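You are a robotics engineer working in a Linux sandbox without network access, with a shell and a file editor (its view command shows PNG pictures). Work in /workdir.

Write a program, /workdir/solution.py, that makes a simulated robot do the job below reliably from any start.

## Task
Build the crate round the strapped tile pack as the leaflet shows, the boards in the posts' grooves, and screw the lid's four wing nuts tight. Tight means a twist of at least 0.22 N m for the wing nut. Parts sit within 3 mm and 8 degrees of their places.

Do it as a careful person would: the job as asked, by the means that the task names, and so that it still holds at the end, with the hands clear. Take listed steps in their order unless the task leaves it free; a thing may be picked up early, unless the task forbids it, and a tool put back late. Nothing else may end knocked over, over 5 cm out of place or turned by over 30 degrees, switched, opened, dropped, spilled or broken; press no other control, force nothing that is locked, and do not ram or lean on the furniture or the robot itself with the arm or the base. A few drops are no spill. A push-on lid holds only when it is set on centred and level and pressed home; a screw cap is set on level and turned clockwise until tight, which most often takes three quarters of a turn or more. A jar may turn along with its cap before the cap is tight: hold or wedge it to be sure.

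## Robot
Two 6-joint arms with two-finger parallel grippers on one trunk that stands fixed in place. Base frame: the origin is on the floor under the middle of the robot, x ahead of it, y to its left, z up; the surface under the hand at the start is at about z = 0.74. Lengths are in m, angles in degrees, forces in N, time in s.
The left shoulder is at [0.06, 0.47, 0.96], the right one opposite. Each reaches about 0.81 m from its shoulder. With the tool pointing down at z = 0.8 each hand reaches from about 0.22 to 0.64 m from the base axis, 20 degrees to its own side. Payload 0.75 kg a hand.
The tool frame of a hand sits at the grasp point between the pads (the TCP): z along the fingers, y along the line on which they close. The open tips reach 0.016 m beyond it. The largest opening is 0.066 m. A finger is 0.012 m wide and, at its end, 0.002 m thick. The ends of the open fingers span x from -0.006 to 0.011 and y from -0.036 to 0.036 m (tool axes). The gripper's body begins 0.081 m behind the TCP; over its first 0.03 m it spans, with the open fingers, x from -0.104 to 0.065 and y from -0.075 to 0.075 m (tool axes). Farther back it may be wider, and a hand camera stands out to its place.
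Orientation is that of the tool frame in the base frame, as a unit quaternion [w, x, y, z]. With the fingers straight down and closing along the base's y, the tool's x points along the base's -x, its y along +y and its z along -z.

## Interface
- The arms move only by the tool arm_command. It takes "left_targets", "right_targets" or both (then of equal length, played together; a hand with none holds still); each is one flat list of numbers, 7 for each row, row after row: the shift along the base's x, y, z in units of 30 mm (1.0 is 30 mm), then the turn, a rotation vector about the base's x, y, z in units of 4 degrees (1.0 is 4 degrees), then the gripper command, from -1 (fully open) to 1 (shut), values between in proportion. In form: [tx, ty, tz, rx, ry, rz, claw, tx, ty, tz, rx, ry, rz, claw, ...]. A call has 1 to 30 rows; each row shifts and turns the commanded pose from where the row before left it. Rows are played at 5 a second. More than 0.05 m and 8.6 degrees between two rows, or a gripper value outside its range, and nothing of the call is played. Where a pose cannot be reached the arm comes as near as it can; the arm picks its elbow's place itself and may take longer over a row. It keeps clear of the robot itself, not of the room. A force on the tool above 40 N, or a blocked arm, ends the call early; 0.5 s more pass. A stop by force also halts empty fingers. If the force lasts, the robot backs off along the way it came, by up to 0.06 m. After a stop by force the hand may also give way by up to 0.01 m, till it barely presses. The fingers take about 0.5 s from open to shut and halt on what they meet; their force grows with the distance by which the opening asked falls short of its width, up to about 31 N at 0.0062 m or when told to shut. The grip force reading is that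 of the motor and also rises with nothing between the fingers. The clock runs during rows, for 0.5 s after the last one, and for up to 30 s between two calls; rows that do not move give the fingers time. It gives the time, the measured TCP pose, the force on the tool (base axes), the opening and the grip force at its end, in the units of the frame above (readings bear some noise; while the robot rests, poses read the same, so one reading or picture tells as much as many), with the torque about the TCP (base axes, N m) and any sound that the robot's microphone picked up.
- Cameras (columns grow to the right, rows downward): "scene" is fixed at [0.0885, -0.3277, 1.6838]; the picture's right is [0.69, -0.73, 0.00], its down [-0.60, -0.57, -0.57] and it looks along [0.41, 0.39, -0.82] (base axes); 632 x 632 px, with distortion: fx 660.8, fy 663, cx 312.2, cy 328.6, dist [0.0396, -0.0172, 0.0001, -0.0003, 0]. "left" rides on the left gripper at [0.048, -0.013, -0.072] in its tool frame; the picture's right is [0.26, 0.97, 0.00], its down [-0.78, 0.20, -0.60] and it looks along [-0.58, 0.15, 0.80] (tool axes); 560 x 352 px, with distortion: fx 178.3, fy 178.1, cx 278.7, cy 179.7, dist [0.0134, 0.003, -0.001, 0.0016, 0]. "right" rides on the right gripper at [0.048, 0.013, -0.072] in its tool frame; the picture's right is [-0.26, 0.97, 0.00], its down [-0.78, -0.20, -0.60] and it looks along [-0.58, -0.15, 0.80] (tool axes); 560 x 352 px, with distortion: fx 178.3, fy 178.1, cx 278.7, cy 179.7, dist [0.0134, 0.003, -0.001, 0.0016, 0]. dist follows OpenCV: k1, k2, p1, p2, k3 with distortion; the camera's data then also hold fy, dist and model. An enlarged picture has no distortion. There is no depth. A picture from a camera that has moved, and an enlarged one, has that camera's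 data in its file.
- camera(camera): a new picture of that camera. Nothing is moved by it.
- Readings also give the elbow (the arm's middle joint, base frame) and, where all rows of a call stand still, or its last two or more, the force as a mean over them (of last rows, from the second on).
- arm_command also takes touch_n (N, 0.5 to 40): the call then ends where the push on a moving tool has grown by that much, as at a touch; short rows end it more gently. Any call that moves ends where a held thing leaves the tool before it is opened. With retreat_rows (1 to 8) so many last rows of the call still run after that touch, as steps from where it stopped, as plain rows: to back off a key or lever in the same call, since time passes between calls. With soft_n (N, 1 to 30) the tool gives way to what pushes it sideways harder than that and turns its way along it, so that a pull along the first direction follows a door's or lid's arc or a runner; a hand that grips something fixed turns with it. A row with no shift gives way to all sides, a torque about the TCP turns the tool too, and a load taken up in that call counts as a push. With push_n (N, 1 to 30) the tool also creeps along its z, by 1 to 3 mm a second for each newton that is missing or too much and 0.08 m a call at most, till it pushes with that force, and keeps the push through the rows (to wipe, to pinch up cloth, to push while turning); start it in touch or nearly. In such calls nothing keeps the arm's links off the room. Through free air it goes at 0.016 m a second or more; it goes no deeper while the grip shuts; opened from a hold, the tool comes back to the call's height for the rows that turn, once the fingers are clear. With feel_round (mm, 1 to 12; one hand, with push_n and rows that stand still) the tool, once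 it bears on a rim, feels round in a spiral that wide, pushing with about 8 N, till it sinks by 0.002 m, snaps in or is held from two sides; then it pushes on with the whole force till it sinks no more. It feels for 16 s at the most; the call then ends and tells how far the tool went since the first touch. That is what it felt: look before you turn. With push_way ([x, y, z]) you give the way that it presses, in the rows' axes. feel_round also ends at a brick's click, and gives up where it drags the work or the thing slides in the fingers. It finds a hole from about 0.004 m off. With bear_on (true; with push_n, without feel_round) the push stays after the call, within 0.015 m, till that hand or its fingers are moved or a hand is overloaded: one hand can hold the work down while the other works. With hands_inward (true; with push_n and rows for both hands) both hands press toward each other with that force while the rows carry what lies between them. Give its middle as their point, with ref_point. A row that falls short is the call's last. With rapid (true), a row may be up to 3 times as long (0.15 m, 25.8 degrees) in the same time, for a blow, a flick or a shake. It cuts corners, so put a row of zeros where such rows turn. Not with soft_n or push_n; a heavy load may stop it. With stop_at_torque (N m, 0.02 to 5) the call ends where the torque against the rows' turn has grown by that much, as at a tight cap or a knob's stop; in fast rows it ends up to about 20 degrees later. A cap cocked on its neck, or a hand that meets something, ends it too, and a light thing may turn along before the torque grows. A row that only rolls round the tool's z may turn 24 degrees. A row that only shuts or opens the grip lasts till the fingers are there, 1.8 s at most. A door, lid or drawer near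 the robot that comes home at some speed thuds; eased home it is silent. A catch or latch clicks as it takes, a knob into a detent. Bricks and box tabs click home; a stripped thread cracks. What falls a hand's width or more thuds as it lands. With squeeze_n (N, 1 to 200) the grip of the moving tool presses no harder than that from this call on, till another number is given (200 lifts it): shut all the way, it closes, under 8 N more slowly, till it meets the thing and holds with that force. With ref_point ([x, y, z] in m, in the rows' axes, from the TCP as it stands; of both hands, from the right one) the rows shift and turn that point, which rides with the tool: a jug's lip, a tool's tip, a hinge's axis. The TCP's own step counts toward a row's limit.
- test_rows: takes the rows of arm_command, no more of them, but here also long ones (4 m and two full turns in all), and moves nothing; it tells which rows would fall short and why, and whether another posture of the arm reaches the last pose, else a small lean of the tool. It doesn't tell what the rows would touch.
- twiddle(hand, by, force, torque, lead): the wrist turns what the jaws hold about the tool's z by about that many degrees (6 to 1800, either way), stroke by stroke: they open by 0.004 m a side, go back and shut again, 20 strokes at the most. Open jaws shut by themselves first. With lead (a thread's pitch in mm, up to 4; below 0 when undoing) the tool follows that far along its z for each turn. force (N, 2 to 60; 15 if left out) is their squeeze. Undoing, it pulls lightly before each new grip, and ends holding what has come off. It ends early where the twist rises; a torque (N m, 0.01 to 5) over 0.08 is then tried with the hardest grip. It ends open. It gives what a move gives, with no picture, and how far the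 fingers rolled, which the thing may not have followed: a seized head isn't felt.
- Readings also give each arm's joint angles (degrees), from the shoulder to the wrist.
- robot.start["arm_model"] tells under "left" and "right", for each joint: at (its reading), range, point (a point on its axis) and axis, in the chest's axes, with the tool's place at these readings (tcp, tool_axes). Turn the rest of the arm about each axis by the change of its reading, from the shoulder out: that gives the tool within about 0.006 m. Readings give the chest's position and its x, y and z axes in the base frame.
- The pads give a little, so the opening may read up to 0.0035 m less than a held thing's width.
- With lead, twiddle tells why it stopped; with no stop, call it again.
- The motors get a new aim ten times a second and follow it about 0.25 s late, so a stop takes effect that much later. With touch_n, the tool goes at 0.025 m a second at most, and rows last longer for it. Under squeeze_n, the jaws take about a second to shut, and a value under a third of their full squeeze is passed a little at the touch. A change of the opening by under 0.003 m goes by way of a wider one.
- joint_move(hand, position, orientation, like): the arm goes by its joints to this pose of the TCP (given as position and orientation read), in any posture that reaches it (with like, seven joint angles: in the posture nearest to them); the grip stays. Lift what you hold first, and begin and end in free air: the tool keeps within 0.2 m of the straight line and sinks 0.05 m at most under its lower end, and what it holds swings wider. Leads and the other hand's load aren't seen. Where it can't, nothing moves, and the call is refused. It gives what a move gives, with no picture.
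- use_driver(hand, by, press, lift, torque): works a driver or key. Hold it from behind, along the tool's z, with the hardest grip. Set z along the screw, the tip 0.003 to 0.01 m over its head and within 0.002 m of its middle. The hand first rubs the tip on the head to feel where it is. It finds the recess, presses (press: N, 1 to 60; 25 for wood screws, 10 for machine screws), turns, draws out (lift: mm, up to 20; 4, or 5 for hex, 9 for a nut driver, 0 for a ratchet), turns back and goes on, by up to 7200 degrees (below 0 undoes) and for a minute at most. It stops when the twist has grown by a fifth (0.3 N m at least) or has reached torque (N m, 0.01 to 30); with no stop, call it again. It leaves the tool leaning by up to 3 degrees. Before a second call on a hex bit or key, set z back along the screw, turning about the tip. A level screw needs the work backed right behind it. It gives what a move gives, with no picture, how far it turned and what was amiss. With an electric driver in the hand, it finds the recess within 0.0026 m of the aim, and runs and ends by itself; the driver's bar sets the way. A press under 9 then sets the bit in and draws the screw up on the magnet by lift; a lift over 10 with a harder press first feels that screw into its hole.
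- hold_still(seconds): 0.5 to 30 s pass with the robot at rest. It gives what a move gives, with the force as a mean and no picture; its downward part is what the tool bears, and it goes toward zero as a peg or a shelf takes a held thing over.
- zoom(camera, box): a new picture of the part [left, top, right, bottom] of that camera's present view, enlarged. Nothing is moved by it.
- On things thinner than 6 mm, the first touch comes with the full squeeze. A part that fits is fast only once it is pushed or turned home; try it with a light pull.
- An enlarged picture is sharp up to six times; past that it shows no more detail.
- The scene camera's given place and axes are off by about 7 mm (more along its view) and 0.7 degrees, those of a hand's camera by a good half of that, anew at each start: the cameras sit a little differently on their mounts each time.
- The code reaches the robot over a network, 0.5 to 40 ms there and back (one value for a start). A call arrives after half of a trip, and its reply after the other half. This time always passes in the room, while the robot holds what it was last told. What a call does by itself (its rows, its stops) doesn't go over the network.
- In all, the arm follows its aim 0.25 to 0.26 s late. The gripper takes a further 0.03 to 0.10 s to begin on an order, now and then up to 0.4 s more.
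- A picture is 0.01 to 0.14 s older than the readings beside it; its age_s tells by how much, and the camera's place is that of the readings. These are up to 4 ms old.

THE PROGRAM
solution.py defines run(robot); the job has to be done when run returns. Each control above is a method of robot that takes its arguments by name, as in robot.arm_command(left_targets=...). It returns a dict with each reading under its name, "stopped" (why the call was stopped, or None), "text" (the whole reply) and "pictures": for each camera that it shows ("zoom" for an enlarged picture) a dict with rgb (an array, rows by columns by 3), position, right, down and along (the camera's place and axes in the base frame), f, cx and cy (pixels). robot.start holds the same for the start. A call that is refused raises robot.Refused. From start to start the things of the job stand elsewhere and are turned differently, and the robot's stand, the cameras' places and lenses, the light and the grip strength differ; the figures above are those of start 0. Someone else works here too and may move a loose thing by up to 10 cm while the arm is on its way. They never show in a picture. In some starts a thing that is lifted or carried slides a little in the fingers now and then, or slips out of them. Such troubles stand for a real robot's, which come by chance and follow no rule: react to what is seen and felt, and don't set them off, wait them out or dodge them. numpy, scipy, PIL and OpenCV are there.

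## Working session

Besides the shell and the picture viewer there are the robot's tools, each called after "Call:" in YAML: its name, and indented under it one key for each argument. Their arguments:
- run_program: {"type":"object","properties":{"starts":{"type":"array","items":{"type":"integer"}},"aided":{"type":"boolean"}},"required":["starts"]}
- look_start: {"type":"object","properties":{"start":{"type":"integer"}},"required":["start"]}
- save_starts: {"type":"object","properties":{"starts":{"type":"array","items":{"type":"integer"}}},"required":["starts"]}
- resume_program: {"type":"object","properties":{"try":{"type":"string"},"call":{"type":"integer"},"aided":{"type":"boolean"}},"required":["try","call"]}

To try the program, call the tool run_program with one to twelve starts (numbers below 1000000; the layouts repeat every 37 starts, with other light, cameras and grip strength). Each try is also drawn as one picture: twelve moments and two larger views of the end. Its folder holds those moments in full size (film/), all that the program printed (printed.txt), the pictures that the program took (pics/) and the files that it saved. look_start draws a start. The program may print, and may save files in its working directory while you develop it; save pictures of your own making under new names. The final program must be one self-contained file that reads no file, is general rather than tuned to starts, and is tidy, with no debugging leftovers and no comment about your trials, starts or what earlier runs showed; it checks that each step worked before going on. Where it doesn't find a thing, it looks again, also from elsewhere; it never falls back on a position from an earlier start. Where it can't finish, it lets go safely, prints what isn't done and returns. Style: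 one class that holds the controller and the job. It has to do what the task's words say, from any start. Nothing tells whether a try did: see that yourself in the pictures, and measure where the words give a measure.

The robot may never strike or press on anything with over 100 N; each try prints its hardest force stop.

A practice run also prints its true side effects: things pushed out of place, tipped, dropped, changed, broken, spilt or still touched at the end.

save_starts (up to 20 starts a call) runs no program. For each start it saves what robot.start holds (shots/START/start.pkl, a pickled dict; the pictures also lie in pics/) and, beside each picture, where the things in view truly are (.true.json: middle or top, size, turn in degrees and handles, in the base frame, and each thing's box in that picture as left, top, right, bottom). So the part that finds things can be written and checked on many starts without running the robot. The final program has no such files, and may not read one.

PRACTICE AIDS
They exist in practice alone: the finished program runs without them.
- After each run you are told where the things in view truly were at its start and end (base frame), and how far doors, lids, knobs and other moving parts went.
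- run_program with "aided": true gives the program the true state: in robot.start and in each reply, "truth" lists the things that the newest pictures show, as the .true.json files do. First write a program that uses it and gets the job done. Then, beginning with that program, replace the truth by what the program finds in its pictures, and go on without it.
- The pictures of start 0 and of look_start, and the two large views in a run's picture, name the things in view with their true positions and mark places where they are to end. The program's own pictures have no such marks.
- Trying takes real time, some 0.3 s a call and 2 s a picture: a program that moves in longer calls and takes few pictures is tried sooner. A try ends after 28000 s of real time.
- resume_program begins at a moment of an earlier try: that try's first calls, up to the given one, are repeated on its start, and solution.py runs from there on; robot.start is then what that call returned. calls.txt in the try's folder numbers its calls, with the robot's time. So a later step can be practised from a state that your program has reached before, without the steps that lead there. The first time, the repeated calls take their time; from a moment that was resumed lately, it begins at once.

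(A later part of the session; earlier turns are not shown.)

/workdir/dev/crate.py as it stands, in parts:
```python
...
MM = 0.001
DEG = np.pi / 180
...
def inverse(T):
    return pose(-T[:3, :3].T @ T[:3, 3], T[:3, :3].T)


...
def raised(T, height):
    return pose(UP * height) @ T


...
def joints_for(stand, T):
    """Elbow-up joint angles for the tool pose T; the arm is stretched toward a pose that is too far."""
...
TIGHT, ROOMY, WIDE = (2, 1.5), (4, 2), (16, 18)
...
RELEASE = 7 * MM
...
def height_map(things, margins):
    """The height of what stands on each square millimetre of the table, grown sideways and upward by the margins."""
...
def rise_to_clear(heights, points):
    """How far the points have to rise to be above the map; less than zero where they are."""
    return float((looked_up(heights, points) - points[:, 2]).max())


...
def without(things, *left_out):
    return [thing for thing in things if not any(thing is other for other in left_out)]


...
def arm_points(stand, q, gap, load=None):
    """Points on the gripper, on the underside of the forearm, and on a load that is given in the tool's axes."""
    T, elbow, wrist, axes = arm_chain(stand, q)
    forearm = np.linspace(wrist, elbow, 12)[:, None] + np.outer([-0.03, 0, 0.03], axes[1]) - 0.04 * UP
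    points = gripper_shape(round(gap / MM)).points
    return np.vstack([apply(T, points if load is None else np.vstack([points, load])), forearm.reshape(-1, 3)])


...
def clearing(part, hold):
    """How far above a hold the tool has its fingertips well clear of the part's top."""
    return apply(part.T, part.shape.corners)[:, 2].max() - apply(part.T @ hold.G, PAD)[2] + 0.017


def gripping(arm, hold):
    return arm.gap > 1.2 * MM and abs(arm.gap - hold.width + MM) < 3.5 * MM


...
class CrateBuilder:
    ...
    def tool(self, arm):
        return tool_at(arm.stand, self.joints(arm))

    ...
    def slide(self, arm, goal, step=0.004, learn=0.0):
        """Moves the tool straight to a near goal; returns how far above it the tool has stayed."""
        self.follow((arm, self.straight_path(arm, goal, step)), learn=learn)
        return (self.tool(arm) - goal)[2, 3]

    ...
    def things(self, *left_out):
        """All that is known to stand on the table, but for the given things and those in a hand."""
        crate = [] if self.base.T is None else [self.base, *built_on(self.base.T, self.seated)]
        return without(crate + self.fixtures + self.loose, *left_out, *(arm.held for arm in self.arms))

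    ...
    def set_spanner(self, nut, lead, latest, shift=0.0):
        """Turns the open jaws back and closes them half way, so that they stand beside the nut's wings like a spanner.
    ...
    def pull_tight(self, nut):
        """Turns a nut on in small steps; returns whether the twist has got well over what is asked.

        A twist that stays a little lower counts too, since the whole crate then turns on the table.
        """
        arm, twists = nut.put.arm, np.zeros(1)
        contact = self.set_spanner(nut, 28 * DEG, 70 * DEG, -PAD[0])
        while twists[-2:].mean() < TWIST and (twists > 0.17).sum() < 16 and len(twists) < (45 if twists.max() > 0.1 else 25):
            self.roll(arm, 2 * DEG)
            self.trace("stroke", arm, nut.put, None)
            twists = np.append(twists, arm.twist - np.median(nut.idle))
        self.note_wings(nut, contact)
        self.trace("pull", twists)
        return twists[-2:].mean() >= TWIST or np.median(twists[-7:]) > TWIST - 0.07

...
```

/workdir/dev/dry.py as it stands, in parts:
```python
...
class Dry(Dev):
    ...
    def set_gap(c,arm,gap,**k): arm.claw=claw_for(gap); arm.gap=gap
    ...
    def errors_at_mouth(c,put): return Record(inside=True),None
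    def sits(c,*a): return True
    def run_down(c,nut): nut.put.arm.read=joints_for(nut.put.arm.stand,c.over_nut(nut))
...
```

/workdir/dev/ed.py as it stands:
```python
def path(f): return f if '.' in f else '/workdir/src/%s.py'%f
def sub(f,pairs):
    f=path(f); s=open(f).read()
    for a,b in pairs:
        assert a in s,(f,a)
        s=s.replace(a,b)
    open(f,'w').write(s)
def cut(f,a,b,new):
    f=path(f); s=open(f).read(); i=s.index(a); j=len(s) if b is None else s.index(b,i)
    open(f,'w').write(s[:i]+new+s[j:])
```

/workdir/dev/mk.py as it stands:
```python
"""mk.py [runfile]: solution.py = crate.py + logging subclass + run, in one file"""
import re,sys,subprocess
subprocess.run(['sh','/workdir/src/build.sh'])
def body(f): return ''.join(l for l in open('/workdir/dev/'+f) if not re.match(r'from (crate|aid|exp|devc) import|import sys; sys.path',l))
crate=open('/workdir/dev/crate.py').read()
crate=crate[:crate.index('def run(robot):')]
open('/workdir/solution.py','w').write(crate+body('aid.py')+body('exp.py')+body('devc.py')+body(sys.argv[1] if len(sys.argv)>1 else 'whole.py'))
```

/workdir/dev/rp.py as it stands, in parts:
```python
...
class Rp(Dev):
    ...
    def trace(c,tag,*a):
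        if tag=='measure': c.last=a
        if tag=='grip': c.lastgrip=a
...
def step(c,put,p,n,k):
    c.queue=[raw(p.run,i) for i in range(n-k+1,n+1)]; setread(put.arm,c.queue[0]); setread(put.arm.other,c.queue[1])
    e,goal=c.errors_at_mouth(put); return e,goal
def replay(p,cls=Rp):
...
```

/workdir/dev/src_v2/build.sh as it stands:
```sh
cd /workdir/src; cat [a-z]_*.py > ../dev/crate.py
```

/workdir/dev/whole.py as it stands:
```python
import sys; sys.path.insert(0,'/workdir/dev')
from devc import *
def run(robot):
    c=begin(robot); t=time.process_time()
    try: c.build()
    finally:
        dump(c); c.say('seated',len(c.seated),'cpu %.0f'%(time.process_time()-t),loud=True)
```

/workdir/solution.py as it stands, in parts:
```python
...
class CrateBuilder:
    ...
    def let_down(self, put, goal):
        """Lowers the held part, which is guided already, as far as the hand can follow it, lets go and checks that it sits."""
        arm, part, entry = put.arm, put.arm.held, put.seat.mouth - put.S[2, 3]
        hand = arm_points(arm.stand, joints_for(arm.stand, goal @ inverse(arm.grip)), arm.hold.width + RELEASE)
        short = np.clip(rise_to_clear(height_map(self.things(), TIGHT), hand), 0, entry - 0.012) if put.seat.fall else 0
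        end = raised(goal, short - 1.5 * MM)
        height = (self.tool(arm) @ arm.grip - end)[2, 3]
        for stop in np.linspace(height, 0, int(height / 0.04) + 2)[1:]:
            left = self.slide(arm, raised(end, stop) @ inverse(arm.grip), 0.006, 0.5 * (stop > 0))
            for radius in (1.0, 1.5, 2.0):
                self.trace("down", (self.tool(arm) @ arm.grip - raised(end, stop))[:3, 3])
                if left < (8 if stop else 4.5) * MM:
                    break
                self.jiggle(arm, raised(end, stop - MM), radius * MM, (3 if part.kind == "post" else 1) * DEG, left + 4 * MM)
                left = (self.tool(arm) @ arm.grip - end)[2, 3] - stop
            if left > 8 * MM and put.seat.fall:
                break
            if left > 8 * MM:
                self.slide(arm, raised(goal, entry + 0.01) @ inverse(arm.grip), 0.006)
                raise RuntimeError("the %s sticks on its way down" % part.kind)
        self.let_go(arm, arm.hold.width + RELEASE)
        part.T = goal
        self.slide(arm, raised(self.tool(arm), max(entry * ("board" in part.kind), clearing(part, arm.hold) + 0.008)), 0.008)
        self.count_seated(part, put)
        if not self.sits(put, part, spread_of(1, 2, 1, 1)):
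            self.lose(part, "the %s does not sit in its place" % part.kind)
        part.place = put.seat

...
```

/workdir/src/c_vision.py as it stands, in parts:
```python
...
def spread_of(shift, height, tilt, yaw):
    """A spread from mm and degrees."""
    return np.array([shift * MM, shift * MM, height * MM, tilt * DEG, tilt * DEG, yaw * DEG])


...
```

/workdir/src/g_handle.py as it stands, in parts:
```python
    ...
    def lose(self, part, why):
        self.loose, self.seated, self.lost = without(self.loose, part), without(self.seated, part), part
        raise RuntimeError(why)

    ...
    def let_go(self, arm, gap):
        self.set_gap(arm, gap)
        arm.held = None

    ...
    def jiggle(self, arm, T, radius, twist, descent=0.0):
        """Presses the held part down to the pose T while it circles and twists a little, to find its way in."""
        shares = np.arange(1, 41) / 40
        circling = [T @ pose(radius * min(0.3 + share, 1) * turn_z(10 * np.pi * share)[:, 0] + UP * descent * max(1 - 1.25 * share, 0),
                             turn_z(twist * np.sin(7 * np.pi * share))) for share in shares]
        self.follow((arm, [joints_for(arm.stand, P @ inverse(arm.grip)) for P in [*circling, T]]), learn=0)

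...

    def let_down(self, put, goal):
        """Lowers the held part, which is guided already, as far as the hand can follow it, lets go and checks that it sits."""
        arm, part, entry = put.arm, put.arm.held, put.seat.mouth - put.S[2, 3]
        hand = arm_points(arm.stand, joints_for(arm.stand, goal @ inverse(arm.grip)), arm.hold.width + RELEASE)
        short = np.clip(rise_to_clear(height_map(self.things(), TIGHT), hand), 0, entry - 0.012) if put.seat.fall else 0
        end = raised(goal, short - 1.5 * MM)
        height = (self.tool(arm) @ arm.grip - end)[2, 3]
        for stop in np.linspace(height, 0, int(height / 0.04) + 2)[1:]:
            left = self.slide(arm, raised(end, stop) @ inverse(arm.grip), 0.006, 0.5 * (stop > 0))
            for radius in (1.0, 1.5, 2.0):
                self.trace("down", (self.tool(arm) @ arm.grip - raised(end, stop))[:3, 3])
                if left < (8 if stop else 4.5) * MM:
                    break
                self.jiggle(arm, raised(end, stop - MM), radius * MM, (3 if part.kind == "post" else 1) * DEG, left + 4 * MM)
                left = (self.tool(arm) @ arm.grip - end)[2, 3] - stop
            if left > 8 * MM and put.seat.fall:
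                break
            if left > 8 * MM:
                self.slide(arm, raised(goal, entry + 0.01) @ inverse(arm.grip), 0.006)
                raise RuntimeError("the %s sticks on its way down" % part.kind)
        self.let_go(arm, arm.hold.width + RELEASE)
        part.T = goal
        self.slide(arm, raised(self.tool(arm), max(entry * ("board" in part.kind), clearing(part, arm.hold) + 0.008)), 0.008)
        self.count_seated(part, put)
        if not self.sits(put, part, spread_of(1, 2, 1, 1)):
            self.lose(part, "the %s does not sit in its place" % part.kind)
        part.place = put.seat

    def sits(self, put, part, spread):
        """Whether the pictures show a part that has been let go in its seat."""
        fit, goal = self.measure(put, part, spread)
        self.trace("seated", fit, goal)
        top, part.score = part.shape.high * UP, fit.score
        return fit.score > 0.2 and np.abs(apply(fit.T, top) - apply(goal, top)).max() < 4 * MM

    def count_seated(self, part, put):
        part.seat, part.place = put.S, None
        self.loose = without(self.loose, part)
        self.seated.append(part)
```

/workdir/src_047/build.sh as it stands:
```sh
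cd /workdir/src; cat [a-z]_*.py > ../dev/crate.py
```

```bash
cd /workdir/dev; python3 - <<'E'
from ed import *
cut('g_handle','    def let_down','    def sits','''    def let_down(self, put, goal):
        """Lowers the held part, which is guided already, as far as the hand can follow it, lets go and checks that it sits."""
        arm, part, entry = put.arm, put.arm.held, put.seat.mouth - put.S[2, 3]
        hand = arm_points(arm.stand, joints_for(arm.stand, goal @ inverse(arm.grip)), arm.hold.width + RELEASE)
        short = np.clip(rise_to_clear(height_map(self.things(), TIGHT), hand), 0, entry - 0.012) if put.seat.fall else 0
        end, out = raised(goal, short - 1.5 * MM), raised(goal, entry + 0.01) @ inverse(arm.grip)
        height = (self.tool(arm) @ arm.grip - end)[2, 3]
        for stop in np.linspace(height, 0, int(height / 0.04) + 2)[1:]:
            left = self.slide(arm, raised(end, stop) @ inverse(arm.grip), 0.006, 0.5 * (stop > 0))
            for radius in (1.0, 1.5, 2.0):
                self.trace("down", (self.tool(arm) @ arm.grip - raised(end, stop))[:3, 3])
                if left < (8 if stop else 4.5) * MM:
                    break
                self.jiggle(arm, raised(end, stop - MM), radius * MM, (3 if part.kind == "post" else 1) * DEG, left + 4 * MM)
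                left = (self.tool(arm) @ arm.grip - end)[2, 3] - stop
            if left > 8 * MM and put.seat.fall and short + stop + left < entry - 0.025:
                break
            if left > 8 * MM:
                self.slide(arm, out, 0.006)
                raise RuntimeError("the %s sticks on its way down" % part.kind)
        released, part.T = self.tool(arm), goal
        self.let_go(arm, arm.hold.width + RELEASE)
        self.slide(arm, raised(released, max(entry * ("board" in part.kind), clearing(part, arm.hold) + 0.008)), 0.008)
        self.count_seated(part, put)
        if not any(self.sits(put, part, spread_of(1, 2, 1, 1)) for _ in range(2)):
            self.take_back(arm, part, released, out)
        part.place = put.seat

    def take_back(self, arm, part, released, out):
        """Takes a part that does not sit out of the crate again, if it is still where it was let go."""
        why = "the %s does not sit in its place" % part.kind
        self.slide(arm, released, 0.004)
        self.set_gap(arm, 0)
        if not gripping(arm, arm.hold):
            self.set_gap(arm, arm.hold.width + RELEASE)
            self.lose(part, why)
        arm.held, self.loose, self.seated = part, [*self.loose, part], without(self.seated, part)
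        self.slide(arm, out, 0.006)
        raise RuntimeError(why)

''')
sub('h_job',[('self.set_spanner(nut, 28 * DEG','self.set_spanner(nut, 32 * DEG')])
sub('rp.py',[('c.errors_at_mouth(put)','c.errors_at_mouth(put,0.0)')])
E
python3 mk.py whole.py; cat dry.py; OMP_NUM_THREADS=1 python3 dry.py 0 5 8 2>&1 | tail; time OMP_NUM_THREADS=1 python3 rp.py 047_start34 760;  OMP_NUM_THREADS=1 python3 rp.py 047_start23 406
```

```text
from t_st import *
class Dry(Dev):
    pics=False
    def trace(c,tag,*a):
        if tag=='plan':
            p=a[0]; T=c.base.T@p.put.S@p.put.hold.G; e=p.put.seat.mouth-p.put.S[2,3]+p.put.seat.hover
            q=joints_for(p.put.arm.stand,raised(T,e))[2]/DEG; qt=joints_for(p.take.arm.stand,raised(p.part.T@p.take.hold.G,0.045))[2]/DEG
            c.out.append('%s%s%d%s'%(p.part.kind[:2],p.put.arm.hand[0].upper(),p.put.hold.tilt,('(q%.0f)'%q if q<42 else '')+('(t%.0f)'%qt if qt<42 else '')+('(as)' if p.take.hold.square else '')))
        elif tag=='relay':
            p=a[0]; qt=joints_for(p.take.arm.stand,raised(p.part.T@p.take.hold.G,0.045))[2]/DEG; qs=joints_for(p.take.arm.stand,raised(p.T@(p.take.hold.square or p.take.hold).G,0.045))[2]/DEG
            c.out.append('r:%s%s%d%s'%(p.part.kind[:2],p.take.arm.hand[0].upper(),p.take.hold.tilt,('(t%.0f)'%qt if qt<42 else '')+('(s%.0f)'%qs if qs<42 else '')+('^' if p.T[2,3]>0.8 else '')+('(as)' if p.take.hold.square else '')))
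        elif tag=='hold': c.out.append('H%.1f/%.0f'%(a[1].cost,np.arccos(-a[1].goal[2,2])/DEG))
        elif tag=='trouble':
            import traceback; c.out.append('TROUBLE[%s %s]'%(a[0],[f.name for f in traceback.extract_tb(a[0].__traceback__)][2:]))
    def follow(c,*ps,**k):
        for a,p in ps:
            if len(ps)==1: c.minroom=min([c.minroom]+[room_between(arm_balls(a.stand,q),arm_balls(a.other.stand,c.joints(a.other))) for q in p])
            if len(p)>2: c.minq=min(c.minq,min(q[2] for q in p)/DEG)
            a.read=p[-1]-a.offsets; a.gap=(1-a.claw)*0.033 if a.claw<1 else a.gap
    def renew_aim(c,arm): arm.aim_known=True
    def come_over(c,arm,goal,*a,**k): arm.read=joints_for(arm.stand,goal)
    def set_gap(c,arm,gap,**k): arm.claw=claw_for(gap); arm.gap=gap
    def roll(c,arm,angle,*a,**k): arm.read[5]+=angle
    def refit(c,arm,part): pass
    def check_grip(c,arm): pass
    def grasp(c,arm,part,hold):
        arm.read=joints_for(arm.stand,part.T@hold.G); arm.gap=hold.width; arm.claw=1; return inverse((hold.square or hold).G)
    def enter(c,put):
        goal=c.base.T@put.S; put.arm.read=joints_for(put.arm.stand,raised(goal,put.seat.mouth-put.S[2,3]-0.003)@put.hold.G); return goal
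    def errors_at_mouth(c,put): return Record(inside=True),None
    def sits(c,*a): return True
    def run_down(c,nut): nut.put.arm.read=joints_for(nut.put.arm.stand,c.over_nut(nut))
    def prepare(c):
        for a in c.arms: a.read=joints_for(a.stand,c.parking_pose(a))
    def survey(c): pass
    def find_front(c): pass
def one(s):
    c=make(s); c.__class__=Dry; c.out=[]; c.minq=99; c.minroom=1; rng=np.random.default_rng(s+int(os.environ.get('SEED',0)))
    for k,r in (('lid',0.13),('post',0.05),('short board',0.07),('nut',0.05)):
      while c.missing(k):
        T=on_table(rng.uniform(c.front+0.04,0.66),rng.uniform(-0.52,-0.02),rng.uniform(0,6))
        if np.hypot(*(T[:2,3]-SHOULDER['right'][:2]))<0.68 and looked_up(room_map(c.things(),c.front),T[:3,3])>r: c.loose.append(Record(kind=k,shape=KINDS[k].shape,T=T))
    if not c.all_found(): return '%d incomplete %s'%(s,[k for k in HOLDS if c.missing(k)])
    t=time.time(); c.build(); return '%d n%d minq %.0f room %.0f %.0fs '%(s,len(c.seated),c.minq,c.minroom/MM,time.time()-t)+' '.join(c.out)
if __name__=='__main__':
    import multiprocessing as mp
    with mp.Pool(2) as p:
        for o in p.imap(one,map(int,sys.argv[1:])): print(o,flush=True)
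0 n18 minq 42 room 14 13s r:poL0 paL0 poL0 poL0 poL0 poL20 shL10 shL20 loL0 loL0 r:shR0 shL0 shL-10 loL0 loL30(t42) liR-30 r:nuR0 nuL0 r:nuR0 nuL0 r:nuR0 nuL0 r:nuR0 nuL0
5 n18 minq 41 room 9 14s r:poL0 r:nuR0 paL30 poL0 poL0 poL20 r:poL30 poR20 shR0 r:shR-50 shL0 loL0 loL-20 shR0 r:shR20(s41) shL20(t41) loL30(t41) loL10(as) liR10 nuR0 nuR0 r:nuR0^ nuL0 r:nuR0^ nuL0
8 n18 minq 35 room 12 15s paL0 poL0 poL0 poL0 r:poL30 poL0 r:shR0 shL0 r:shR0 shL0 loL0 loL0 r:shR0 shL0 r:shR0 shL0 loL0 loL0(as) r:liR0 liL30 r:nuR0 nuL0 r:nuR0 nuL0 r:nuR0 nuL0 r:nuR0 nuL0
0.3 780 [39.2 58.  62.3 53.7] slip [-0.7  0.4  0.1][-0.3 -0.1 -0.1] err [[-2.8  1.7 28.6] [-2.9  0.6 30.7]]
0.37 787 [40.9 56.6 58.4 53.7] slip [-1.   0.4  0.1][-0.2 -0.2 -0.2] err [[ 1.6  0.8 -1.7] [ 1.4  0.2  5.6]]
0.58 792 [41.4 57.6 55.2 52.5] slip [-0.6  0.5 -0.1][-0.1 -0.  -0.1] err [[  0.2   0.1 -11.7] [  0.2   0.4  -7.6]]
0.42 428 [53.7 42.1 54.3 64. ] slip [-0.8  0.1 -0.8][-0.1  0.3 -0. ] err [[-0.7  4.3 26.2] [-0.7  4.7 23.9]]
0.37 437 [53.8 36.8 53.3 63.1] slip [-0.8  0.1 -1.1][-0.1  0.2  0. ] err [[0.8 0.1 6.1] [0.8 0.5 6.3]]
0.34 444 [53.4 34.5 52.6 63.7] slip [-0.8  0.1 -1.4][-0.1  0.6  0.1] err [[-1.  -0.9  4. ] [-1.  -0.7  3.7]]
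0.32 449 [51.8 31.7 50.1 64.5] slip [-0.8  0.1 -1.3][0.  0.6 0. ] err [[-0.7 -0.1 -6.3] [-0.7 -0.2 -6.5]]
real	0m4.836s
user	0m4.600s
sys	0m0.139s
```

```bash
cd /workdir/dev; python3 - <<'E'
from ed import *
sub('g_handle',[("if not any(self.sits(put, part, spread_of(1, 2, 1, 1)) for _ in range(2)):","if not self.sits(put, part, spread_of(1, 2, 1, 1)):")])
E
python3 mk.py whole.py; rm -rf ../src_048; cp -r ../src ../src_048; python3 -c "import ast;ast.parse(open('/workdir/solution.py').read())"; df -h /workdir | tail -1
```

```text
/dev/vda        252G   18G   64G  22% /
```

Call:
run_program:
  starts: [79,82,84,76,77,78,75,89,91,99,106,80]

```text
start 79: the program ran to its end; ended at 2142 s after 1469 calls; force stops 3, the hardest at 40 N; side effects: none; picture: runs/049_start79/film.png
truly, at the start (base frame, m): crate base middle [0.542, -0.078, 0.815], turned 87.0 degrees; strapped tile pack middle [0.66, 0.384, 0.79], turned 18.0 degrees; grooved post middle [0.401, 0.39, 0.792], turned -70.0 degrees; grooved post middle [0.388, 0.229, 0.792], turned -179.0 degrees; grooved post middle [0.415, 0.027, 0.792], turned -157.0 degrees; grooved post middle [0.423, 0.176, 0.792], turned -61.0 degrees; long side board middle [0.555, 0.248, 0.774], turned -88.0 degrees; long side board middle [0.595, 0.249, 0.774], turned -88.0 degrees; long side board middle [0.635, 0.251, 0.774], turned -88.0 degrees; long side board middle [0.675, 0.252, 0.774], turned -88.0 degrees; short side board middle [0.353, -0.322, 0.774], turned 0.0 degrees; short side board middle [0.353, -0.282, 0.774], turned 0.0 degrees; short side board middle [0.353, -0.242, 0.774], turned 0.0 degrees; short side board middle [0.353, -0.202, 0.774], turned 0.0 degrees; crate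 lid middle [0.597, -0.293, 0.756], turned -178.0 degrees; wing nut middle [0.405, -0.035, 0.75], turned 52.0 degrees
truly, at the end (base frame, m): crate base middle [0.352, 0.003, 0.815], turned 90.0 degrees; strapped tile pack middle [0.352, 0.003, 0.818], turned -90.0 degrees; grooved post middle [0.296, -0.072, 0.82], turned -1.0 degrees; grooved post middle [0.407, 0.078, 0.82], turned 179.0 degrees; grooved post middle [0.406, -0.073, 0.82], turned 91.0 degrees; grooved post middle [0.298, 0.078, 0.82], turned -85.0 degrees; long side board middle [0.298, 0.002, 0.794], turned 89.0 degrees; long side board middle [0.407, 0.002, 0.794], turned -91.0 degrees; long side board middle [0.298, 0.002, 0.846], turned -91.0 degrees; long side board middle [0.406, 0.003, 0.846], turned -91.0 degrees; short side board middle [0.353, 0.079, 0.846], turned 179.0 degrees; short side board middle [0.351, -0.073, 0.846], turned 180.0 degrees; short side board middle [0.352, 0.078, 0.794], turned 179.0 degrees; short side board middle [0.351, -0.073, 0.794], turned 180.0 degrees; crate lid middle [0.353, 0.004, 0.888], turned -90.0 degrees; wing nut middle [0.297, -0.072, 0.89], turned 68.0 degrees
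154 209s TROUBLE the nut is not where it was ['bring_base', 'relay', 'pick', 'grasp', 'refit', 'lose']
1469 2142s seated 18 cpu 157

start 82: the program ran to its end; ended at 2119 s after 1390 calls; force stops 0; side effects: none; picture: runs/049_start82/film.png
truly, at the start (base frame, m): crate base middle [0.399, 0.048, 0.815], turned 176.0 degrees; strapped tile pack middle [0.422, 0.412, 0.79], turned 28.0 degrees; grooved post middle [0.27, 0.51, 0.792], turned -73.0 degrees; grooved post middle [0.353, 0.282, 0.792], turned -101.0 degrees; grooved post middle [0.591, 0.091, 0.792], turned -68.0 degrees; grooved post middle [0.559, 0.397, 0.792], turned 172.0 degrees; long side board middle [0.485, 0.27, 0.774], turned -109.0 degrees; long side board middle [0.523, 0.256, 0.774], turned -109.0 degrees; long side board middle [0.561, 0.243, 0.774], turned -109.0 degrees; long side board middle [0.599, 0.23, 0.774], turned -109.0 degrees; short side board middle [0.311, -0.256, 0.774], turned 10.0 degrees; short side board middle [0.304, -0.217, 0.774], turned 10.0 degrees; short side board middle [0.297, -0.178, 0.774], turned 10.0 degrees; short side board middle [0.29, -0.138, 0.774], turned 10.0 degrees; crate lid middle [0.458, -0.175, 0.756], turned -93.0 degrees; wing nut middle [0.381, -0.353, 0.75], turned -72.0 degrees
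truly, at the end (base frame, m): crate base middle [0.329, 0.059, 0.815], turned -121.0 degrees; strapped tile pack middle [0.328, 0.06, 0.818], turned -121.0 degrees; grooved post middle [0.415, 0.096, 0.82], turned 147.0 degrees; grooved post middle [0.321, 0.152, 0.82], turned -122.0 degrees; grooved post middle [0.338, -0.033, 0.82], turned 57.0 degrees; grooved post middle [0.243, 0.025, 0.82], turned -30.0 degrees; long side board middle [0.281, 0.089, 0.846], turned 59.0 degrees; long side board middle [0.376, 0.032, 0.794], turned 59.0 degrees; long side board middle [0.282, 0.089, 0.794], turned 59.0 degrees; long side board middle [0.376, 0.032, 0.846], turned -120.0 degrees; short side board middle [0.368, 0.124, 0.794], turned -31.0 degrees; short side board middle [0.367, 0.125, 0.846], turned -31.0 degrees; short side board middle [0.29, -0.004, 0.846], turned -31.0 degrees; short side board middle [0.291, -0.004, 0.794], turned -31.0 degrees; crate lid middle [0.33, 0.06, 0.888], turned 59.0 degrees; wing nut middle [0.337, -0.033, 0.89], turned 101.0 degrees
1390 2119s seated 18 cpu 205

start 84: the program ran to its end; ended at 1901 s after 1339 calls; force stops 0; side effects: none; picture: runs/049_start84/film.png
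truly, at the start (base frame, m): crate base middle [0.288, -0.018, 0.815], turned 84.0 degrees; strapped tile pack middle [0.513, 0.381, 0.79], turned 6.0 degrees; grooved post middle [0.309, 0.151, 0.792], turned -102.0 degrees; grooved post middle [0.337, 0.266, 0.792], turned -144.0 degrees; grooved post middle [0.558, 0.097, 0.792], turned -120.0 degrees; grooved post middle [0.255, 0.135, 0.792], turned 94.0 degrees; long side board middle [0.424, 0.242, 0.774], turned -70.0 degrees; long side board middle [0.462, 0.256, 0.774], turned -70.0 degrees; long side board middle [0.499, 0.269, 0.774], turned -70.0 degrees; long side board middle [0.537, 0.282, 0.774], turned -70.0 degrees; short side board middle [0.36, -0.321, 0.774], turned 12.0 degrees; short side board middle [0.352, -0.282, 0.774], turned 12.0 degrees; short side board middle [0.344, -0.243, 0.774], turned 12.0 degrees; short side board middle [0.335, -0.204, 0.774], turned 12.0 degrees; crate lid middle [0.476, -0.036, 0.756], turned 92.0 degrees; wing nut middle [0.483, -0.3, 0.75], turned 30.0 degrees
truly, at the end (base frame, m): crate base middle [0.287, -0.018, 0.815], turned 84.0 degrees; strapped tile pack middle [0.287, -0.017, 0.818], turned -96.0 degrees; grooved post middle [0.24, 0.063, 0.82], turned -96.0 degrees; grooved post middle [0.225, -0.087, 0.82], turned -6.0 degrees; grooved post middle [0.334, -0.097, 0.82], turned 83.0 degrees; grooved post middle [0.35, 0.052, 0.82], turned 175.0 degrees; long side board middle [0.342, -0.023, 0.794], turned 84.0 degrees; long side board middle [0.342, -0.024, 0.846], turned 84.0 degrees; long side board middle [0.232, -0.013, 0.846], turned -96.0 degrees; long side board middle [0.232, -0.013, 0.794], turned -96.0 degrees; short side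 board middle [0.295, 0.057, 0.846], turned 174.0 degrees; short side board middle [0.279, -0.092, 0.846], turned 175.0 degrees; short side board middle [0.295, 0.057, 0.794], turned 174.0 degrees; short side board middle [0.28, -0.092, 0.794], turned -5.0 degrees; crate lid middle [0.288, -0.017, 0.888], turned 84.0 degrees; wing nut middle [0.334, -0.098, 0.89], turned 95.0 degrees
136 174s TROUBLE the pack has slipped out of the fingers ['<lambda>', 'fill_seat', 'enter', 'errors_at_mouth', 'measure', 'check_grip', 'load', 'lose']
704 947s TROUBLE the lid is not where it was ['<lambda>', 'fill_seat', 'pick', 'grasp', 'refit', 'lose']
1339 1901s seated 18 cpu 145

start 76: the program ran to its end; ended at 1925 s after 1349 calls; force stops 0; side effects: none; picture: runs/049_start76/film.png
truly, at the start (base frame, m): crate base middle [0.513, 0.061, 0.815], turned 171.0 degrees; strapped tile pack middle [0.555, 0.365, 0.79], turned 17.0 degrees; grooved post middle [0.353, 0.069, 0.792], turned 60.0 degrees; grooved post middle [0.429, 0.456, 0.792], turned -100.0 degrees; grooved post middle [0.275, 0.117, 0.792], turned -154.0 degrees; grooved post middle [0.403, 0.276, 0.792], turned -116.0 degrees; long side board middle [0.464, 0.244, 0.774], turned -93.0 degrees; long side board middle [0.504, 0.242, 0.774], turned -93.0 degrees; long side board middle [0.544, 0.24, 0.774], turned -93.0 degrees; long side board middle [0.584, 0.238, 0.774], turned -93.0 degrees; short side board middle [0.34, -0.269, 0.774], turned 7.0 degrees; short side board middle [0.336, -0.229, 0.774], turned 7.0 degrees; short side board middle [0.331, -0.189, 0.774], turned 7.0 degrees; short side board middle [0.326, -0.15, 0.774], turned 7.0 degrees; crate lid middle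 [0.483, -0.151, 0.756], turned 94.0 degrees; wing nut middle [0.254, -0.203, 0.75], turned 103.0 degrees
truly, at the end (base frame, m): crate base middle [0.322, 0.037, 0.815], turned -111.0 degrees; grooved post middle [0.299, 0.126, 0.82], turned -114.0 degrees; grooved post middle [0.346, -0.054, 0.82], turned 68.0 degrees; grooved post middle [0.401, 0.086, 0.82], turned 160.0 degrees; grooved post middle [0.244, -0.014, 0.82], turned -21.0 degrees; long side board middle [0.271, 0.056, 0.794], turned 69.0 degrees; long side board middle [0.271, 0.055, 0.846], turned 69.0 degrees; long side board middle [0.374, 0.015, 0.794], turned 69.0 degrees; long side board middle [0.374, 0.016, 0.846], turned -111.0 degrees; short side board middle [0.35, 0.106, 0.794], turned 159.0 degrees; short side board middle [0.35, 0.106, 0.846], turned 159.0 degrees; short side board middle [0.296, -0.034, 0.846], turned -21.0 degrees; short side board middle [0.295, -0.033, 0.794], turned -21.0 degrees; crate lid middle [0.323, 0.036, 0.888], turned -112.0 degrees; wing nut middle [0.244, -0.013, 0.89], turned 121.0 degrees; wing nut middle [0.298, 0.127, 0.89], turned -13.0 degrees
745 996s TROUBLE the lid is not where it was ['<lambda>', 'fill_seat', 'pick', 'grasp', 'refit', 'lose']
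1349 1925s seated 18 cpu 140

start 77: the program ran to its end; ended at 2026 s after 1376 calls; force stops 0; side effects: none; picture: runs/049_start77/film.png
truly, at the start (base frame, m): crate base middle [0.564, 0.071, 0.815], turned -57.0 degrees; strapped tile pack middle [0.512, 0.395, 0.79], turned -16.0 degrees; grooved post middle [0.331, 0.03, 0.792], turned -122.0 degrees; grooved post middle [0.67, 0.274, 0.792], turned -17.0 degrees; grooved post middle [0.613, 0.466, 0.792], turned 151.0 degrees; grooved post middle [0.761, 0.374, 0.792], turned -89.0 degrees; long side board middle [0.492, 0.283, 0.774], turned -89.0 degrees; long side board middle [0.532, 0.283, 0.774], turned -89.0 degrees; long side board middle [0.572, 0.284, 0.774], turned -89.0 degrees; long side board middle [0.612, 0.285, 0.774], turned -89.0 degrees; short side board middle [0.389, -0.279, 0.774], turned 20.0 degrees; short side board middle [0.375, -0.242, 0.774], turned 20.0 degrees; short side board middle [0.361, -0.204, 0.774], turned 20.0 degrees; short side board middle [0.348, -0.167, 0.774], turned 20.0 degrees; crate lid middle [0.617, -0.219, 0.756], turned 98.0 degrees; wing nut middle [0.399, -0.045, 0.75], turned 144.0 degrees
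truly, at the end (base frame, m): crate base middle [0.355, -0.001, 0.815], turned -92.0 degrees; strapped tile pack middle [0.356, -0.002, 0.818], turned -92.0 degrees; grooved post middle [0.304, 0.075, 0.82], turned -97.0 degrees; grooved post middle [0.298, -0.074, 0.82], turned -1.0 degrees; grooved post middle [0.414, 0.071, 0.82], turned 179.0 degrees; grooved post middle [0.408, -0.079, 0.82], turned 88.0 degrees; long side board middle [0.3, 0.0, 0.846], turned -92.0 degrees; long side board middle [0.411, -0.004, 0.794], turned 88.0 degrees; long side board middle [0.3, 0.0, 0.794], turned 88.0 degrees; long side board middle [0.411, -0.004, 0.846], turned -92.0 degrees; short side board middle [0.358, 0.073, 0.794], turned 178.0 degrees; short side board middle [0.359, 0.072, 0.846], turned 178.0 degrees; short side board middle [0.353, -0.076, 0.794], turned -3.0 degrees; crate lid middle [0.355, -0.002, 0.888], turned 88.0 degrees; wing nut middle [0.408, -0.078, 0.89], turned -112.0 degrees; wing nut middle [0.298, -0.074, 0.89], turned 68.0 degrees
1376 2026s seated 18 cpu 142

start 78: the program ran to its end; ended at 2248 s after 1512 calls; force stops 0; side effects: none; picture: runs/049_start78/film.png
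truly, at the start (base frame, m): crate base middle [0.601, 0.062, 0.815], turned -89.0 degrees; strapped tile pack middle [0.554, 0.483, 0.79], turned 1.0 degrees; grooved post middle [0.683, 0.257, 0.792], turned 146.0 degrees; grooved post middle [0.478, 0.036, 0.792], turned -11.0 degrees; grooved post middle [0.382, 0.142, 0.792], turned 43.0 degrees; grooved post middle [0.361, 0.326, 0.792], turned -13.0 degrees; long side board middle [0.501, 0.317, 0.774], turned -113.0 degrees; long side board middle [0.538, 0.302, 0.774], turned -113.0 degrees; long side board middle [0.575, 0.286, 0.774], turned -113.0 degrees; long side board middle [0.612, 0.27, 0.774], turned -113.0 degrees; short side board middle [0.377, -0.173, 0.774], turned 12.0 degrees; short side board middle [0.369, -0.134, 0.774], turned 12.0 degrees; short side board middle [0.36, -0.095, 0.774], turned 12.0 degrees; short side board middle [0.352, -0.056, 0.774], turned 12.0 degrees; crate lid middle [0.561, -0.195, 0.756], turned -105.0 degrees; wing nut middle [0.676, -0.439, 0.75], turned 18.0 degrees
truly, at the end (base frame, m): crate base middle [0.338, 0.159, 0.815], turned -89.0 degrees; strapped tile pack middle [0.338, 0.159, 0.818], turned 91.0 degrees; grooved post middle [0.394, 0.085, 0.82], turned 93.0 degrees; grooved post middle [0.282, 0.233, 0.82], turned -89.0 degrees; grooved post middle [0.392, 0.235, 0.82], turned -178.0 degrees; grooved post middle [0.284, 0.084, 0.82], turned -2.0 degrees; long side board middle [0.393, 0.16, 0.794], turned 90.0 degrees; long side board middle [0.283, 0.158, 0.794], turned 91.0 degrees; long side board middle [0.283, 0.159, 0.846], turned -89.0 degrees; long side board middle [0.392, 0.16, 0.846], turned -89.0 degrees; short side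 board middle [0.339, 0.084, 0.794], turned -179.0 degrees; short side board middle [0.339, 0.084, 0.846], turned -179.0 degrees; short side board middle [0.336, 0.234, 0.846], turned -179.0 degrees; short side board middle [0.336, 0.234, 0.794], turned 1.0 degrees; crate lid middle [0.337, 0.159, 0.888], turned -89.0 degrees; wing nut middle [0.392, 0.235, 0.89], turned 161.0 degrees
1512 2248s seated 18 cpu 141

start 75: the program ran to its end; ended at 2094 s after 1414 calls; force stops 0; side effects: none; picture: runs/049_start75/film.png
truly, at the start (base frame, m): crate base middle [0.324, 0.137, 0.815], turned -166.0 degrees; strapped tile pack middle [0.514, 0.493, 0.79], turned 8.0 degrees; grooved post middle [0.636, 0.379, 0.792], turned 47.0 degrees; grooved post middle [0.483, 0.117, 0.792], turned -117.0 degrees; grooved post middle [0.575, 0.407, 0.792], turned 120.0 degrees; grooved post middle [0.36, 0.355, 0.792], turned 12.0 degrees; long side board middle [0.424, 0.331, 0.774], turned -110.0 degrees; long side board middle [0.462, 0.317, 0.774], turned -110.0 degrees; long side board middle [0.499, 0.304, 0.774], turned -110.0 degrees; long side board middle [0.537, 0.29, 0.774], turned -110.0 degrees; short side board middle [0.272, -0.178, 0.774], turned -12.0 degrees; short side board middle [0.28, -0.139, 0.774], turned -12.0 degrees; short side board middle [0.288, -0.1, 0.774], turned -12.0 degrees; short side board middle [0.296, -0.061, 0.774], turned -12.0 degrees; crate lid middle [0.58, -0.32, 0.756], turned -8.0 degrees; wing nut middle [0.513, -0.177, 0.75], turned 19.0 degrees
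truly, at the end (base frame, m): crate base middle [0.325, 0.137, 0.815], turned -167.0 degrees; strapped tile pack middle [0.326, 0.136, 0.818], turned 13.0 degrees; grooved post middle [0.24, 0.174, 0.82], turned -79.0 degrees; grooved post middle [0.386, 0.206, 0.82], turned -169.0 degrees; grooved post middle [0.263, 0.066, 0.82], turned 13.0 degrees; grooved post middle [0.409, 0.1, 0.82], turned 106.0 degrees; long side board middle [0.337, 0.082, 0.794], turned -167.0 degrees; long side board middle [0.313, 0.19, 0.794], turned -167.0 degrees; long side board middle [0.313, 0.19, 0.846], turned -167.0 degrees; long side board middle [0.337, 0.082, 0.846], turned -167.0 degrees; short side board middle [0.252, 0.12, 0.794], turned 102.0 degrees; short side board middle [0.397, 0.153, 0.794], turned 102.0 degrees; crate lid middle [0.325, 0.137, 0.888], turned 12.0 degrees; wing nut middle [0.226, -0.024, 0.75], turned 88.0 degrees; wing nut middle [0.264, 0.067, 0.89], turned -56.0 degrees; wing nut middle [0.41, 0.099, 0.89], turned -41.0 degrees
824 1157s TROUBLE there is no way to bring the next part into reach ['<lambda>', 'fill_seat', 'within_grasp', 'relay']
827 1166s TROUBLE the nut is not where it was ['<lambda>', 'fill_seat', 'within_grasp', 'relay', 'pick', 'grasp', 'refit', 'lose']
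893 1254s TROUBLE the nut is out of reach ['<lambda>', 'fill_seat', 'within_grasp']
1411 2083s TROUBLE there is no way to bring the next part into reach ['<lambda>', 'fill_seat', 'within_grasp', 'relay']
1411 2083s TROUBLE there is no way to bring the next part into reach ['<lambda>', 'fill_seat', 'within_grasp', 'relay']
1411 2083s TROUBLE there is no way to bring the next part into reach ['<lambda>', 'fill_seat', 'within_grasp', 'relay']
1411 2083s TROUBLE there is no way to bring the next part into reach ['<lambda>', 'fill_seat', 'within_grasp', 'relay']
1411 2083s TROUBLE there is no way to bring the next part into reach ['<lambda>', 'fill_seat', 'within_grasp', 'relay']
Not done: the wing nuts, because there is no way to bring the next part into reach.
1414 2094s seated 17 cpu 198

start 89: the program ran to its end; ended at 2228 s after 1517 calls; force stops 0; side effects: none; picture: runs/049_start89/film.png
truly, at the start (base frame, m): crate base middle [0.346, -0.008, 0.815], turned -179.0 degrees; strapped tile pack middle [0.417, 0.35, 0.79], turned 13.0 degrees; grooved post middle [0.276, 0.133, 0.792], turned -165.0 degrees; grooved post middle [0.578, 0.36, 0.792], turned 174.0 degrees; grooved post middle [0.328, 0.341, 0.792], turned 24.0 degrees; grooved post middle [0.664, 0.396, 0.792], turned 76.0 degrees; long side board middle [0.411, 0.186, 0.774], turned -118.0 degrees; long side board middle [0.447, 0.168, 0.774], turned -118.0 degrees; long side board middle [0.482, 0.149, 0.774], turned -118.0 degrees; long side board middle [0.518, 0.131, 0.774], turned -118.0 degrees; short side board middle [0.313, -0.26, 0.774], turned -9.0 degrees; short side board middle [0.32, -0.22, 0.774], turned -9.0 degrees; short side board middle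 [0.327, -0.181, 0.774], turned -9.0 degrees; short side board middle [0.333, -0.141, 0.774], turned -9.0 degrees; crate lid middle [0.506, -0.243, 0.756], turned 83.0 degrees; wing nut middle [0.375, -0.435, 0.75], turned 109.0 degrees
truly, at the end (base frame, m): crate base middle [0.32, 0.002, 0.815], turned 178.0 degrees; strapped tile pack middle [0.321, 0.003, 0.818], turned 178.0 degrees; grooved post middle [0.246, 0.059, 0.82], turned -93.0 degrees; grooved post middle [0.396, 0.055, 0.82], turned 174.0 degrees; grooved post middle [0.244, -0.051, 0.82], turned -1.0 degrees; grooved post middle [0.394, -0.055, 0.82], turned 89.0 degrees; long side board middle [0.321, 0.058, 0.794], turned 179.0 degrees; long side board middle [0.319, -0.053, 0.794], turned -2.0 degrees; long side board middle [0.321, 0.057, 0.846], turned 179.0 degrees; long side board middle [0.319, -0.053, 0.846], turned -2.0 degrees; short side board middle [0.394, -0.001, 0.846], turned -91.0 degrees; short side board middle [0.245, 0.004, 0.846], turned -91.0 degrees; short side board middle [0.394, -0.001, 0.794], turned -91.0 degrees; short side board middle [0.245, 0.004, 0.794], turned -91.0 degrees; crate lid middle [0.321, 0.003, 0.888], turned 178.0 degrees; wing nut middle [0.396, 0.055, 0.89], turned -40.0 degrees
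858 1196s TROUBLE the lid has slipped out of the fingers ['<lambda>', 'fill_seat', 'enter', 'errors_at_mouth', 'measure', 'check_grip', 'load', 'lose']
1517 2228s seated 18 cpu 190

start 91: the program ran to its end; ended at 2197 s after 1505 calls; force stops 0; side effects: none; picture: runs/049_start91/film.png
truly, at the start (base frame, m): crate base middle [0.438, -0.045, 0.815], turned -77.0 degrees; strapped tile pack middle [0.431, 0.343, 0.79], turned -7.0 degrees; grooved post middle [0.22, 0.058, 0.792], turned 82.0 degrees; grooved post middle [0.52, 0.304, 0.792], turned 140.0 degrees; grooved post middle [0.27, 0.133, 0.792], turned -56.0 degrees; grooved post middle [0.333, 0.34, 0.792], turned 178.0 degrees; long side board middle [0.342, 0.188, 0.774], turned -82.0 degrees; long side board middle [0.382, 0.194, 0.774], turned -82.0 degrees; long side board middle [0.421, 0.199, 0.774], turned -82.0 degrees; long side board middle [0.461, 0.204, 0.774], turned -82.0 degrees; short side board middle [0.321, -0.33, 0.774], turned 17.0 degrees; short side board middle [0.31, -0.292, 0.774], turned 17.0 degrees; short side board middle [0.298, -0.253, 0.774], turned 17.0 degrees; short side board middle [0.287, -0.215, 0.774], turned 17.0 degrees; crate lid middle [0.517, -0.33, 0.756], turned -83.0 degrees; wing nut middle [0.469, -0.525, 0.75], turned 29.0 degrees
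truly, at the end (base frame, m): crate base middle [0.348, -0.006, 0.815], turned -79.0 degrees; strapped tile pack middle [0.347, -0.006, 0.818], turned -79.0 degrees; grooved post middle [0.28, 0.058, 0.82], turned -79.0 degrees; grooved post middle [0.416, -0.07, 0.82], turned 101.0 degrees; grooved post middle [0.388, 0.078, 0.82], turned -168.0 degrees; grooved post middle [0.309, -0.089, 0.82], turned 11.0 degrees; long side board middle [0.295, -0.016, 0.794], turned 101.0 degrees; long side board middle [0.402, 0.003, 0.794], turned -80.0 degrees; long side board middle [0.295, -0.015, 0.846], turned 101.0 degrees; long side board middle [0.402, 0.004, 0.846], turned 100.0 degrees; short side board middle [0.335, 0.068, 0.846], turned -170.0 degrees; short side board middle [0.362, -0.08, 0.846], turned 10.0 degrees; short side board middle [0.362, -0.08, 0.794], turned 11.0 degrees; crate lid middle [0.349, -0.006, 0.888], turned 101.0 degrees; wing nut middle [0.416, -0.069, 0.89], turned 92.0 degrees; wing nut middle [0.388, 0.078, 0.89], turned -9.0 degrees
781 1072s TROUBLE the crate is not where it was ['<lambda>', 'fill_seat', 'enter', 'errors_at_mouth', 'measure', 'lose']
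823 1138s TROUBLE the long board has slid in the fingers ['<lambda>', 'fill_seat', 'enter', 'insist_on_grip']
1505 2197s seated 18 cpu 191

start 99: the program ran to its end; ended at 2085 s after 1394 calls; force stops 0; side effects: none; picture: runs/049_start99/film.png
truly, at the start (base frame, m): crate base middle [0.496, 0.108, 0.815], turned -174.0 degrees; strapped tile pack middle [0.448, 0.48, 0.79], turned 8.0 degrees; grooved post middle [0.366, 0.257, 0.792], turned -32.0 degrees; grooved post middle [0.695, 0.184, 0.792], turned 20.0 degrees; grooved post middle [0.648, 0.46, 0.792], turned 174.0 degrees; grooved post middle [0.682, 0.555, 0.792], turned 115.0 degrees; long side board middle [0.465, 0.284, 0.774], turned -78.0 degrees; long side board middle [0.504, 0.292, 0.774], turned -78.0 degrees; long side board middle [0.543, 0.301, 0.774], turned -78.0 degrees; long side board middle [0.582, 0.309, 0.774], turned -78.0 degrees; short side board middle [0.467, -0.256, 0.774], turned -8.0 degrees; short side board middle [0.473, -0.216, 0.774], turned -8.0 degrees; short side board middle [0.478, -0.176, 0.774], turned -8.0 degrees; short side board middle [0.484, -0.137, 0.774], turned -8.0 degrees; crate lid middle [0.634, -0.161, 0.756], turned 82.0 degrees; wing nut middle [0.355, -0.032, 0.75], turned -59.0 degrees
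truly, at the end (base frame, m): crate base middle [0.351, 0.005, 0.815], turned -93.0 degrees; strapped tile pack middle [0.351, 0.005, 0.818], turned -93.0 degrees; grooved post middle [0.3, 0.083, 0.82], turned -92.0 degrees; grooved post middle [0.402, -0.073, 0.82], turned 87.0 degrees; grooved post middle [0.409, 0.077, 0.82], turned 179.0 degrees; grooved post middle [0.292, -0.066, 0.82], turned -7.0 degrees; long side board middle [0.406, 0.002, 0.846], turned 87.0 degrees; long side board middle [0.297, 0.008, 0.846], turned 87.0 degrees; long side board middle [0.406, 0.002, 0.794], turned 87.0 degrees; long side board middle [0.297, 0.009, 0.794], turned 87.0 degrees; short side board middle [0.355, 0.08, 0.794], turned 177.0 degrees; short side board middle [0.347, -0.07, 0.794], turned -3.0 degrees; crate lid middle [0.352, 0.006, 0.888], turned 87.0 degrees; wing nut middle [0.402, -0.072, 0.89], turned -79.0 degrees; wing nut middle [0.292, -0.067, 0.89], turned -69.0 degrees; wing nut middle [0.41, 0.077, 0.89], turned 136.0 degrees
1394 2085s seated 18 cpu 171

start 106: the program ran to its end; ended at 2226 s after 1549 calls; force stops 0; side effects: none; picture: runs/049_start106/film.png
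truly, at the start (base frame, m): crate base middle [0.546, -0.018, 0.815], turned 92.0 degrees; strapped tile pack middle [0.589, 0.379, 0.79], turned -8.0 degrees; grooved post middle [0.405, -0.02, 0.792], turned -107.0 degrees; grooved post middle [0.586, 0.321, 0.792], turned 16.0 degrees; grooved post middle [0.312, 0.187, 0.792], turned -35.0 degrees; grooved post middle [0.374, 0.225, 0.792], turned -140.0 degrees; long side board middle [0.618, 0.184, 0.774], turned -67.0 degrees; long side board middle [0.655, 0.2, 0.774], turned -67.0 degrees; long side board middle [0.692, 0.215, 0.774], turned -67.0 degrees; long side board middle [0.729, 0.231, 0.774], turned -67.0 degrees; short side board middle [0.368, -0.272, 0.774], turned -10.0 degrees; short side board middle [0.376, -0.233, 0.774], turned -10.0 degrees; short side board middle [0.383, -0.193, 0.774], turned -10.0 degrees; short side board middle [0.39, -0.154, 0.774], turned -10.0 degrees; crate lid middle [0.577, -0.263, 0.756], turned -79.0 degrees; wing nut middle [0.34, -0.052, 0.75], turned 116.0 degrees
truly, at the end (base frame, m): crate base middle [0.352, 0.005, 0.815], turned 87.0 degrees; strapped tile pack middle [0.352, 0.005, 0.818], turned -93.0 degrees; grooved post middle [0.293, -0.065, 0.82], turned -1.0 degrees; grooved post middle [0.402, -0.073, 0.82], turned 88.0 degrees; grooved post middle [0.302, 0.083, 0.82], turned -93.0 degrees; grooved post middle [0.412, 0.077, 0.82], turned 177.0 degrees; long side board middle [0.406, 0.003, 0.794], turned -94.0 degrees; long side board middle [0.297, 0.009, 0.794], turned 86.0 degrees; long side board middle [0.407, 0.002, 0.846], turned -94.0 degrees; long side board middle [0.297, 0.009, 0.846], turned -94.0 degrees; short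 side board middle [0.356, 0.08, 0.794], turned 176.0 degrees; short side board middle [0.347, -0.069, 0.846], turned -4.0 degrees; short side board middle [0.347, -0.069, 0.794], turned -5.0 degrees; short side board middle [0.356, 0.081, 0.846], turned 177.0 degrees; crate lid middle [0.353, 0.007, 0.888], turned -93.0 degrees; wing nut middle [0.402, -0.073, 0.89], turned -83.0 degrees
130 155s TROUBLE the nut is not where it was ['bring_base', 'relay', 'pick', 'grasp', 'refit', 'lose']
1549 2226s seated 18 cpu 160

start 80: the program ran to its end; ended at 1892 s after 1342 calls; force stops 0; side effects: none; picture: runs/049_start80/film.png
truly, at the start (base frame, m): crate base middle [0.425, -0.001, 0.815], turned -11.0 degrees; strapped tile pack middle [0.515, 0.327, 0.79], turned 19.0 degrees; grooved post middle [0.595, 0.027, 0.792], turned 112.0 degrees; grooved post middle [0.3, 0.334, 0.792], turned -36.0 degrees; grooved post middle [0.615, 0.185, 0.792], turned -127.0 degrees; grooved post middle [0.281, 0.405, 0.792], turned -35.0 degrees; long side board middle [0.39, 0.214, 0.774], turned -98.0 degrees; long side board middle [0.43, 0.208, 0.774], turned -98.0 degrees; long side board middle [0.469, 0.203, 0.774], turned -98.0 degrees; long side board middle [0.509, 0.198, 0.774], turned -98.0 degrees; short side board middle [0.388, -0.415, 0.774], turned 8.0 degrees; short side board middle [0.383, -0.376, 0.774], turned 8.0 degrees; short side board middle [0.378, -0.336, 0.774], turned 8.0 degrees; short side board middle [0.372, -0.297, 0.774], turned 8.0 degrees; crate lid middle [0.699, -0.475, 0.756], turned -147.0 degrees; wing nut middle [0.335, -0.159, 0.75], turned 36.0 degrees
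truly, at the end (base frame, m): crate base middle [0.327, -0.001, 0.815], turned -2.0 degrees; strapped tile pack middle [0.327, 0.0, 0.818], turned -1.0 degrees; grooved post middle [0.401, -0.058, 0.82], turned 89.0 degrees; grooved post middle [0.254, 0.057, 0.82], turned -92.0 degrees; grooved post middle [0.251, -0.054, 0.82], turned -2.0 degrees; grooved post middle [0.403, 0.052, 0.82], turned 176.0 degrees; long side board middle [0.328, 0.055, 0.794], turned 178.0 degrees; long side board middle [0.326, -0.056, 0.794], turned -2.0 degrees; long side board middle [0.328, 0.054, 0.846], turned -1.0 degrees; long side board middle [0.326, -0.056, 0.846], turned -2.0 degrees; crate lid middle [0.327, 0.0, 0.888], turned 178.0 degrees; wing nut middle [0.251, -0.053, 0.89], turned -71.0 degrees; wing nut middle [0.404, 0.052, 0.89], turned 173.0 degrees; wing nut middle [0.254, 0.057, 0.89], turned 105.0 degrees; wing nut middle [0.4, -0.058, 0.89], turned -86.0 degrees; board holder middle [0.38, -0.356, 0.751], turned 8.0 degrees
1342 1892s seated 18 cpu 169
```

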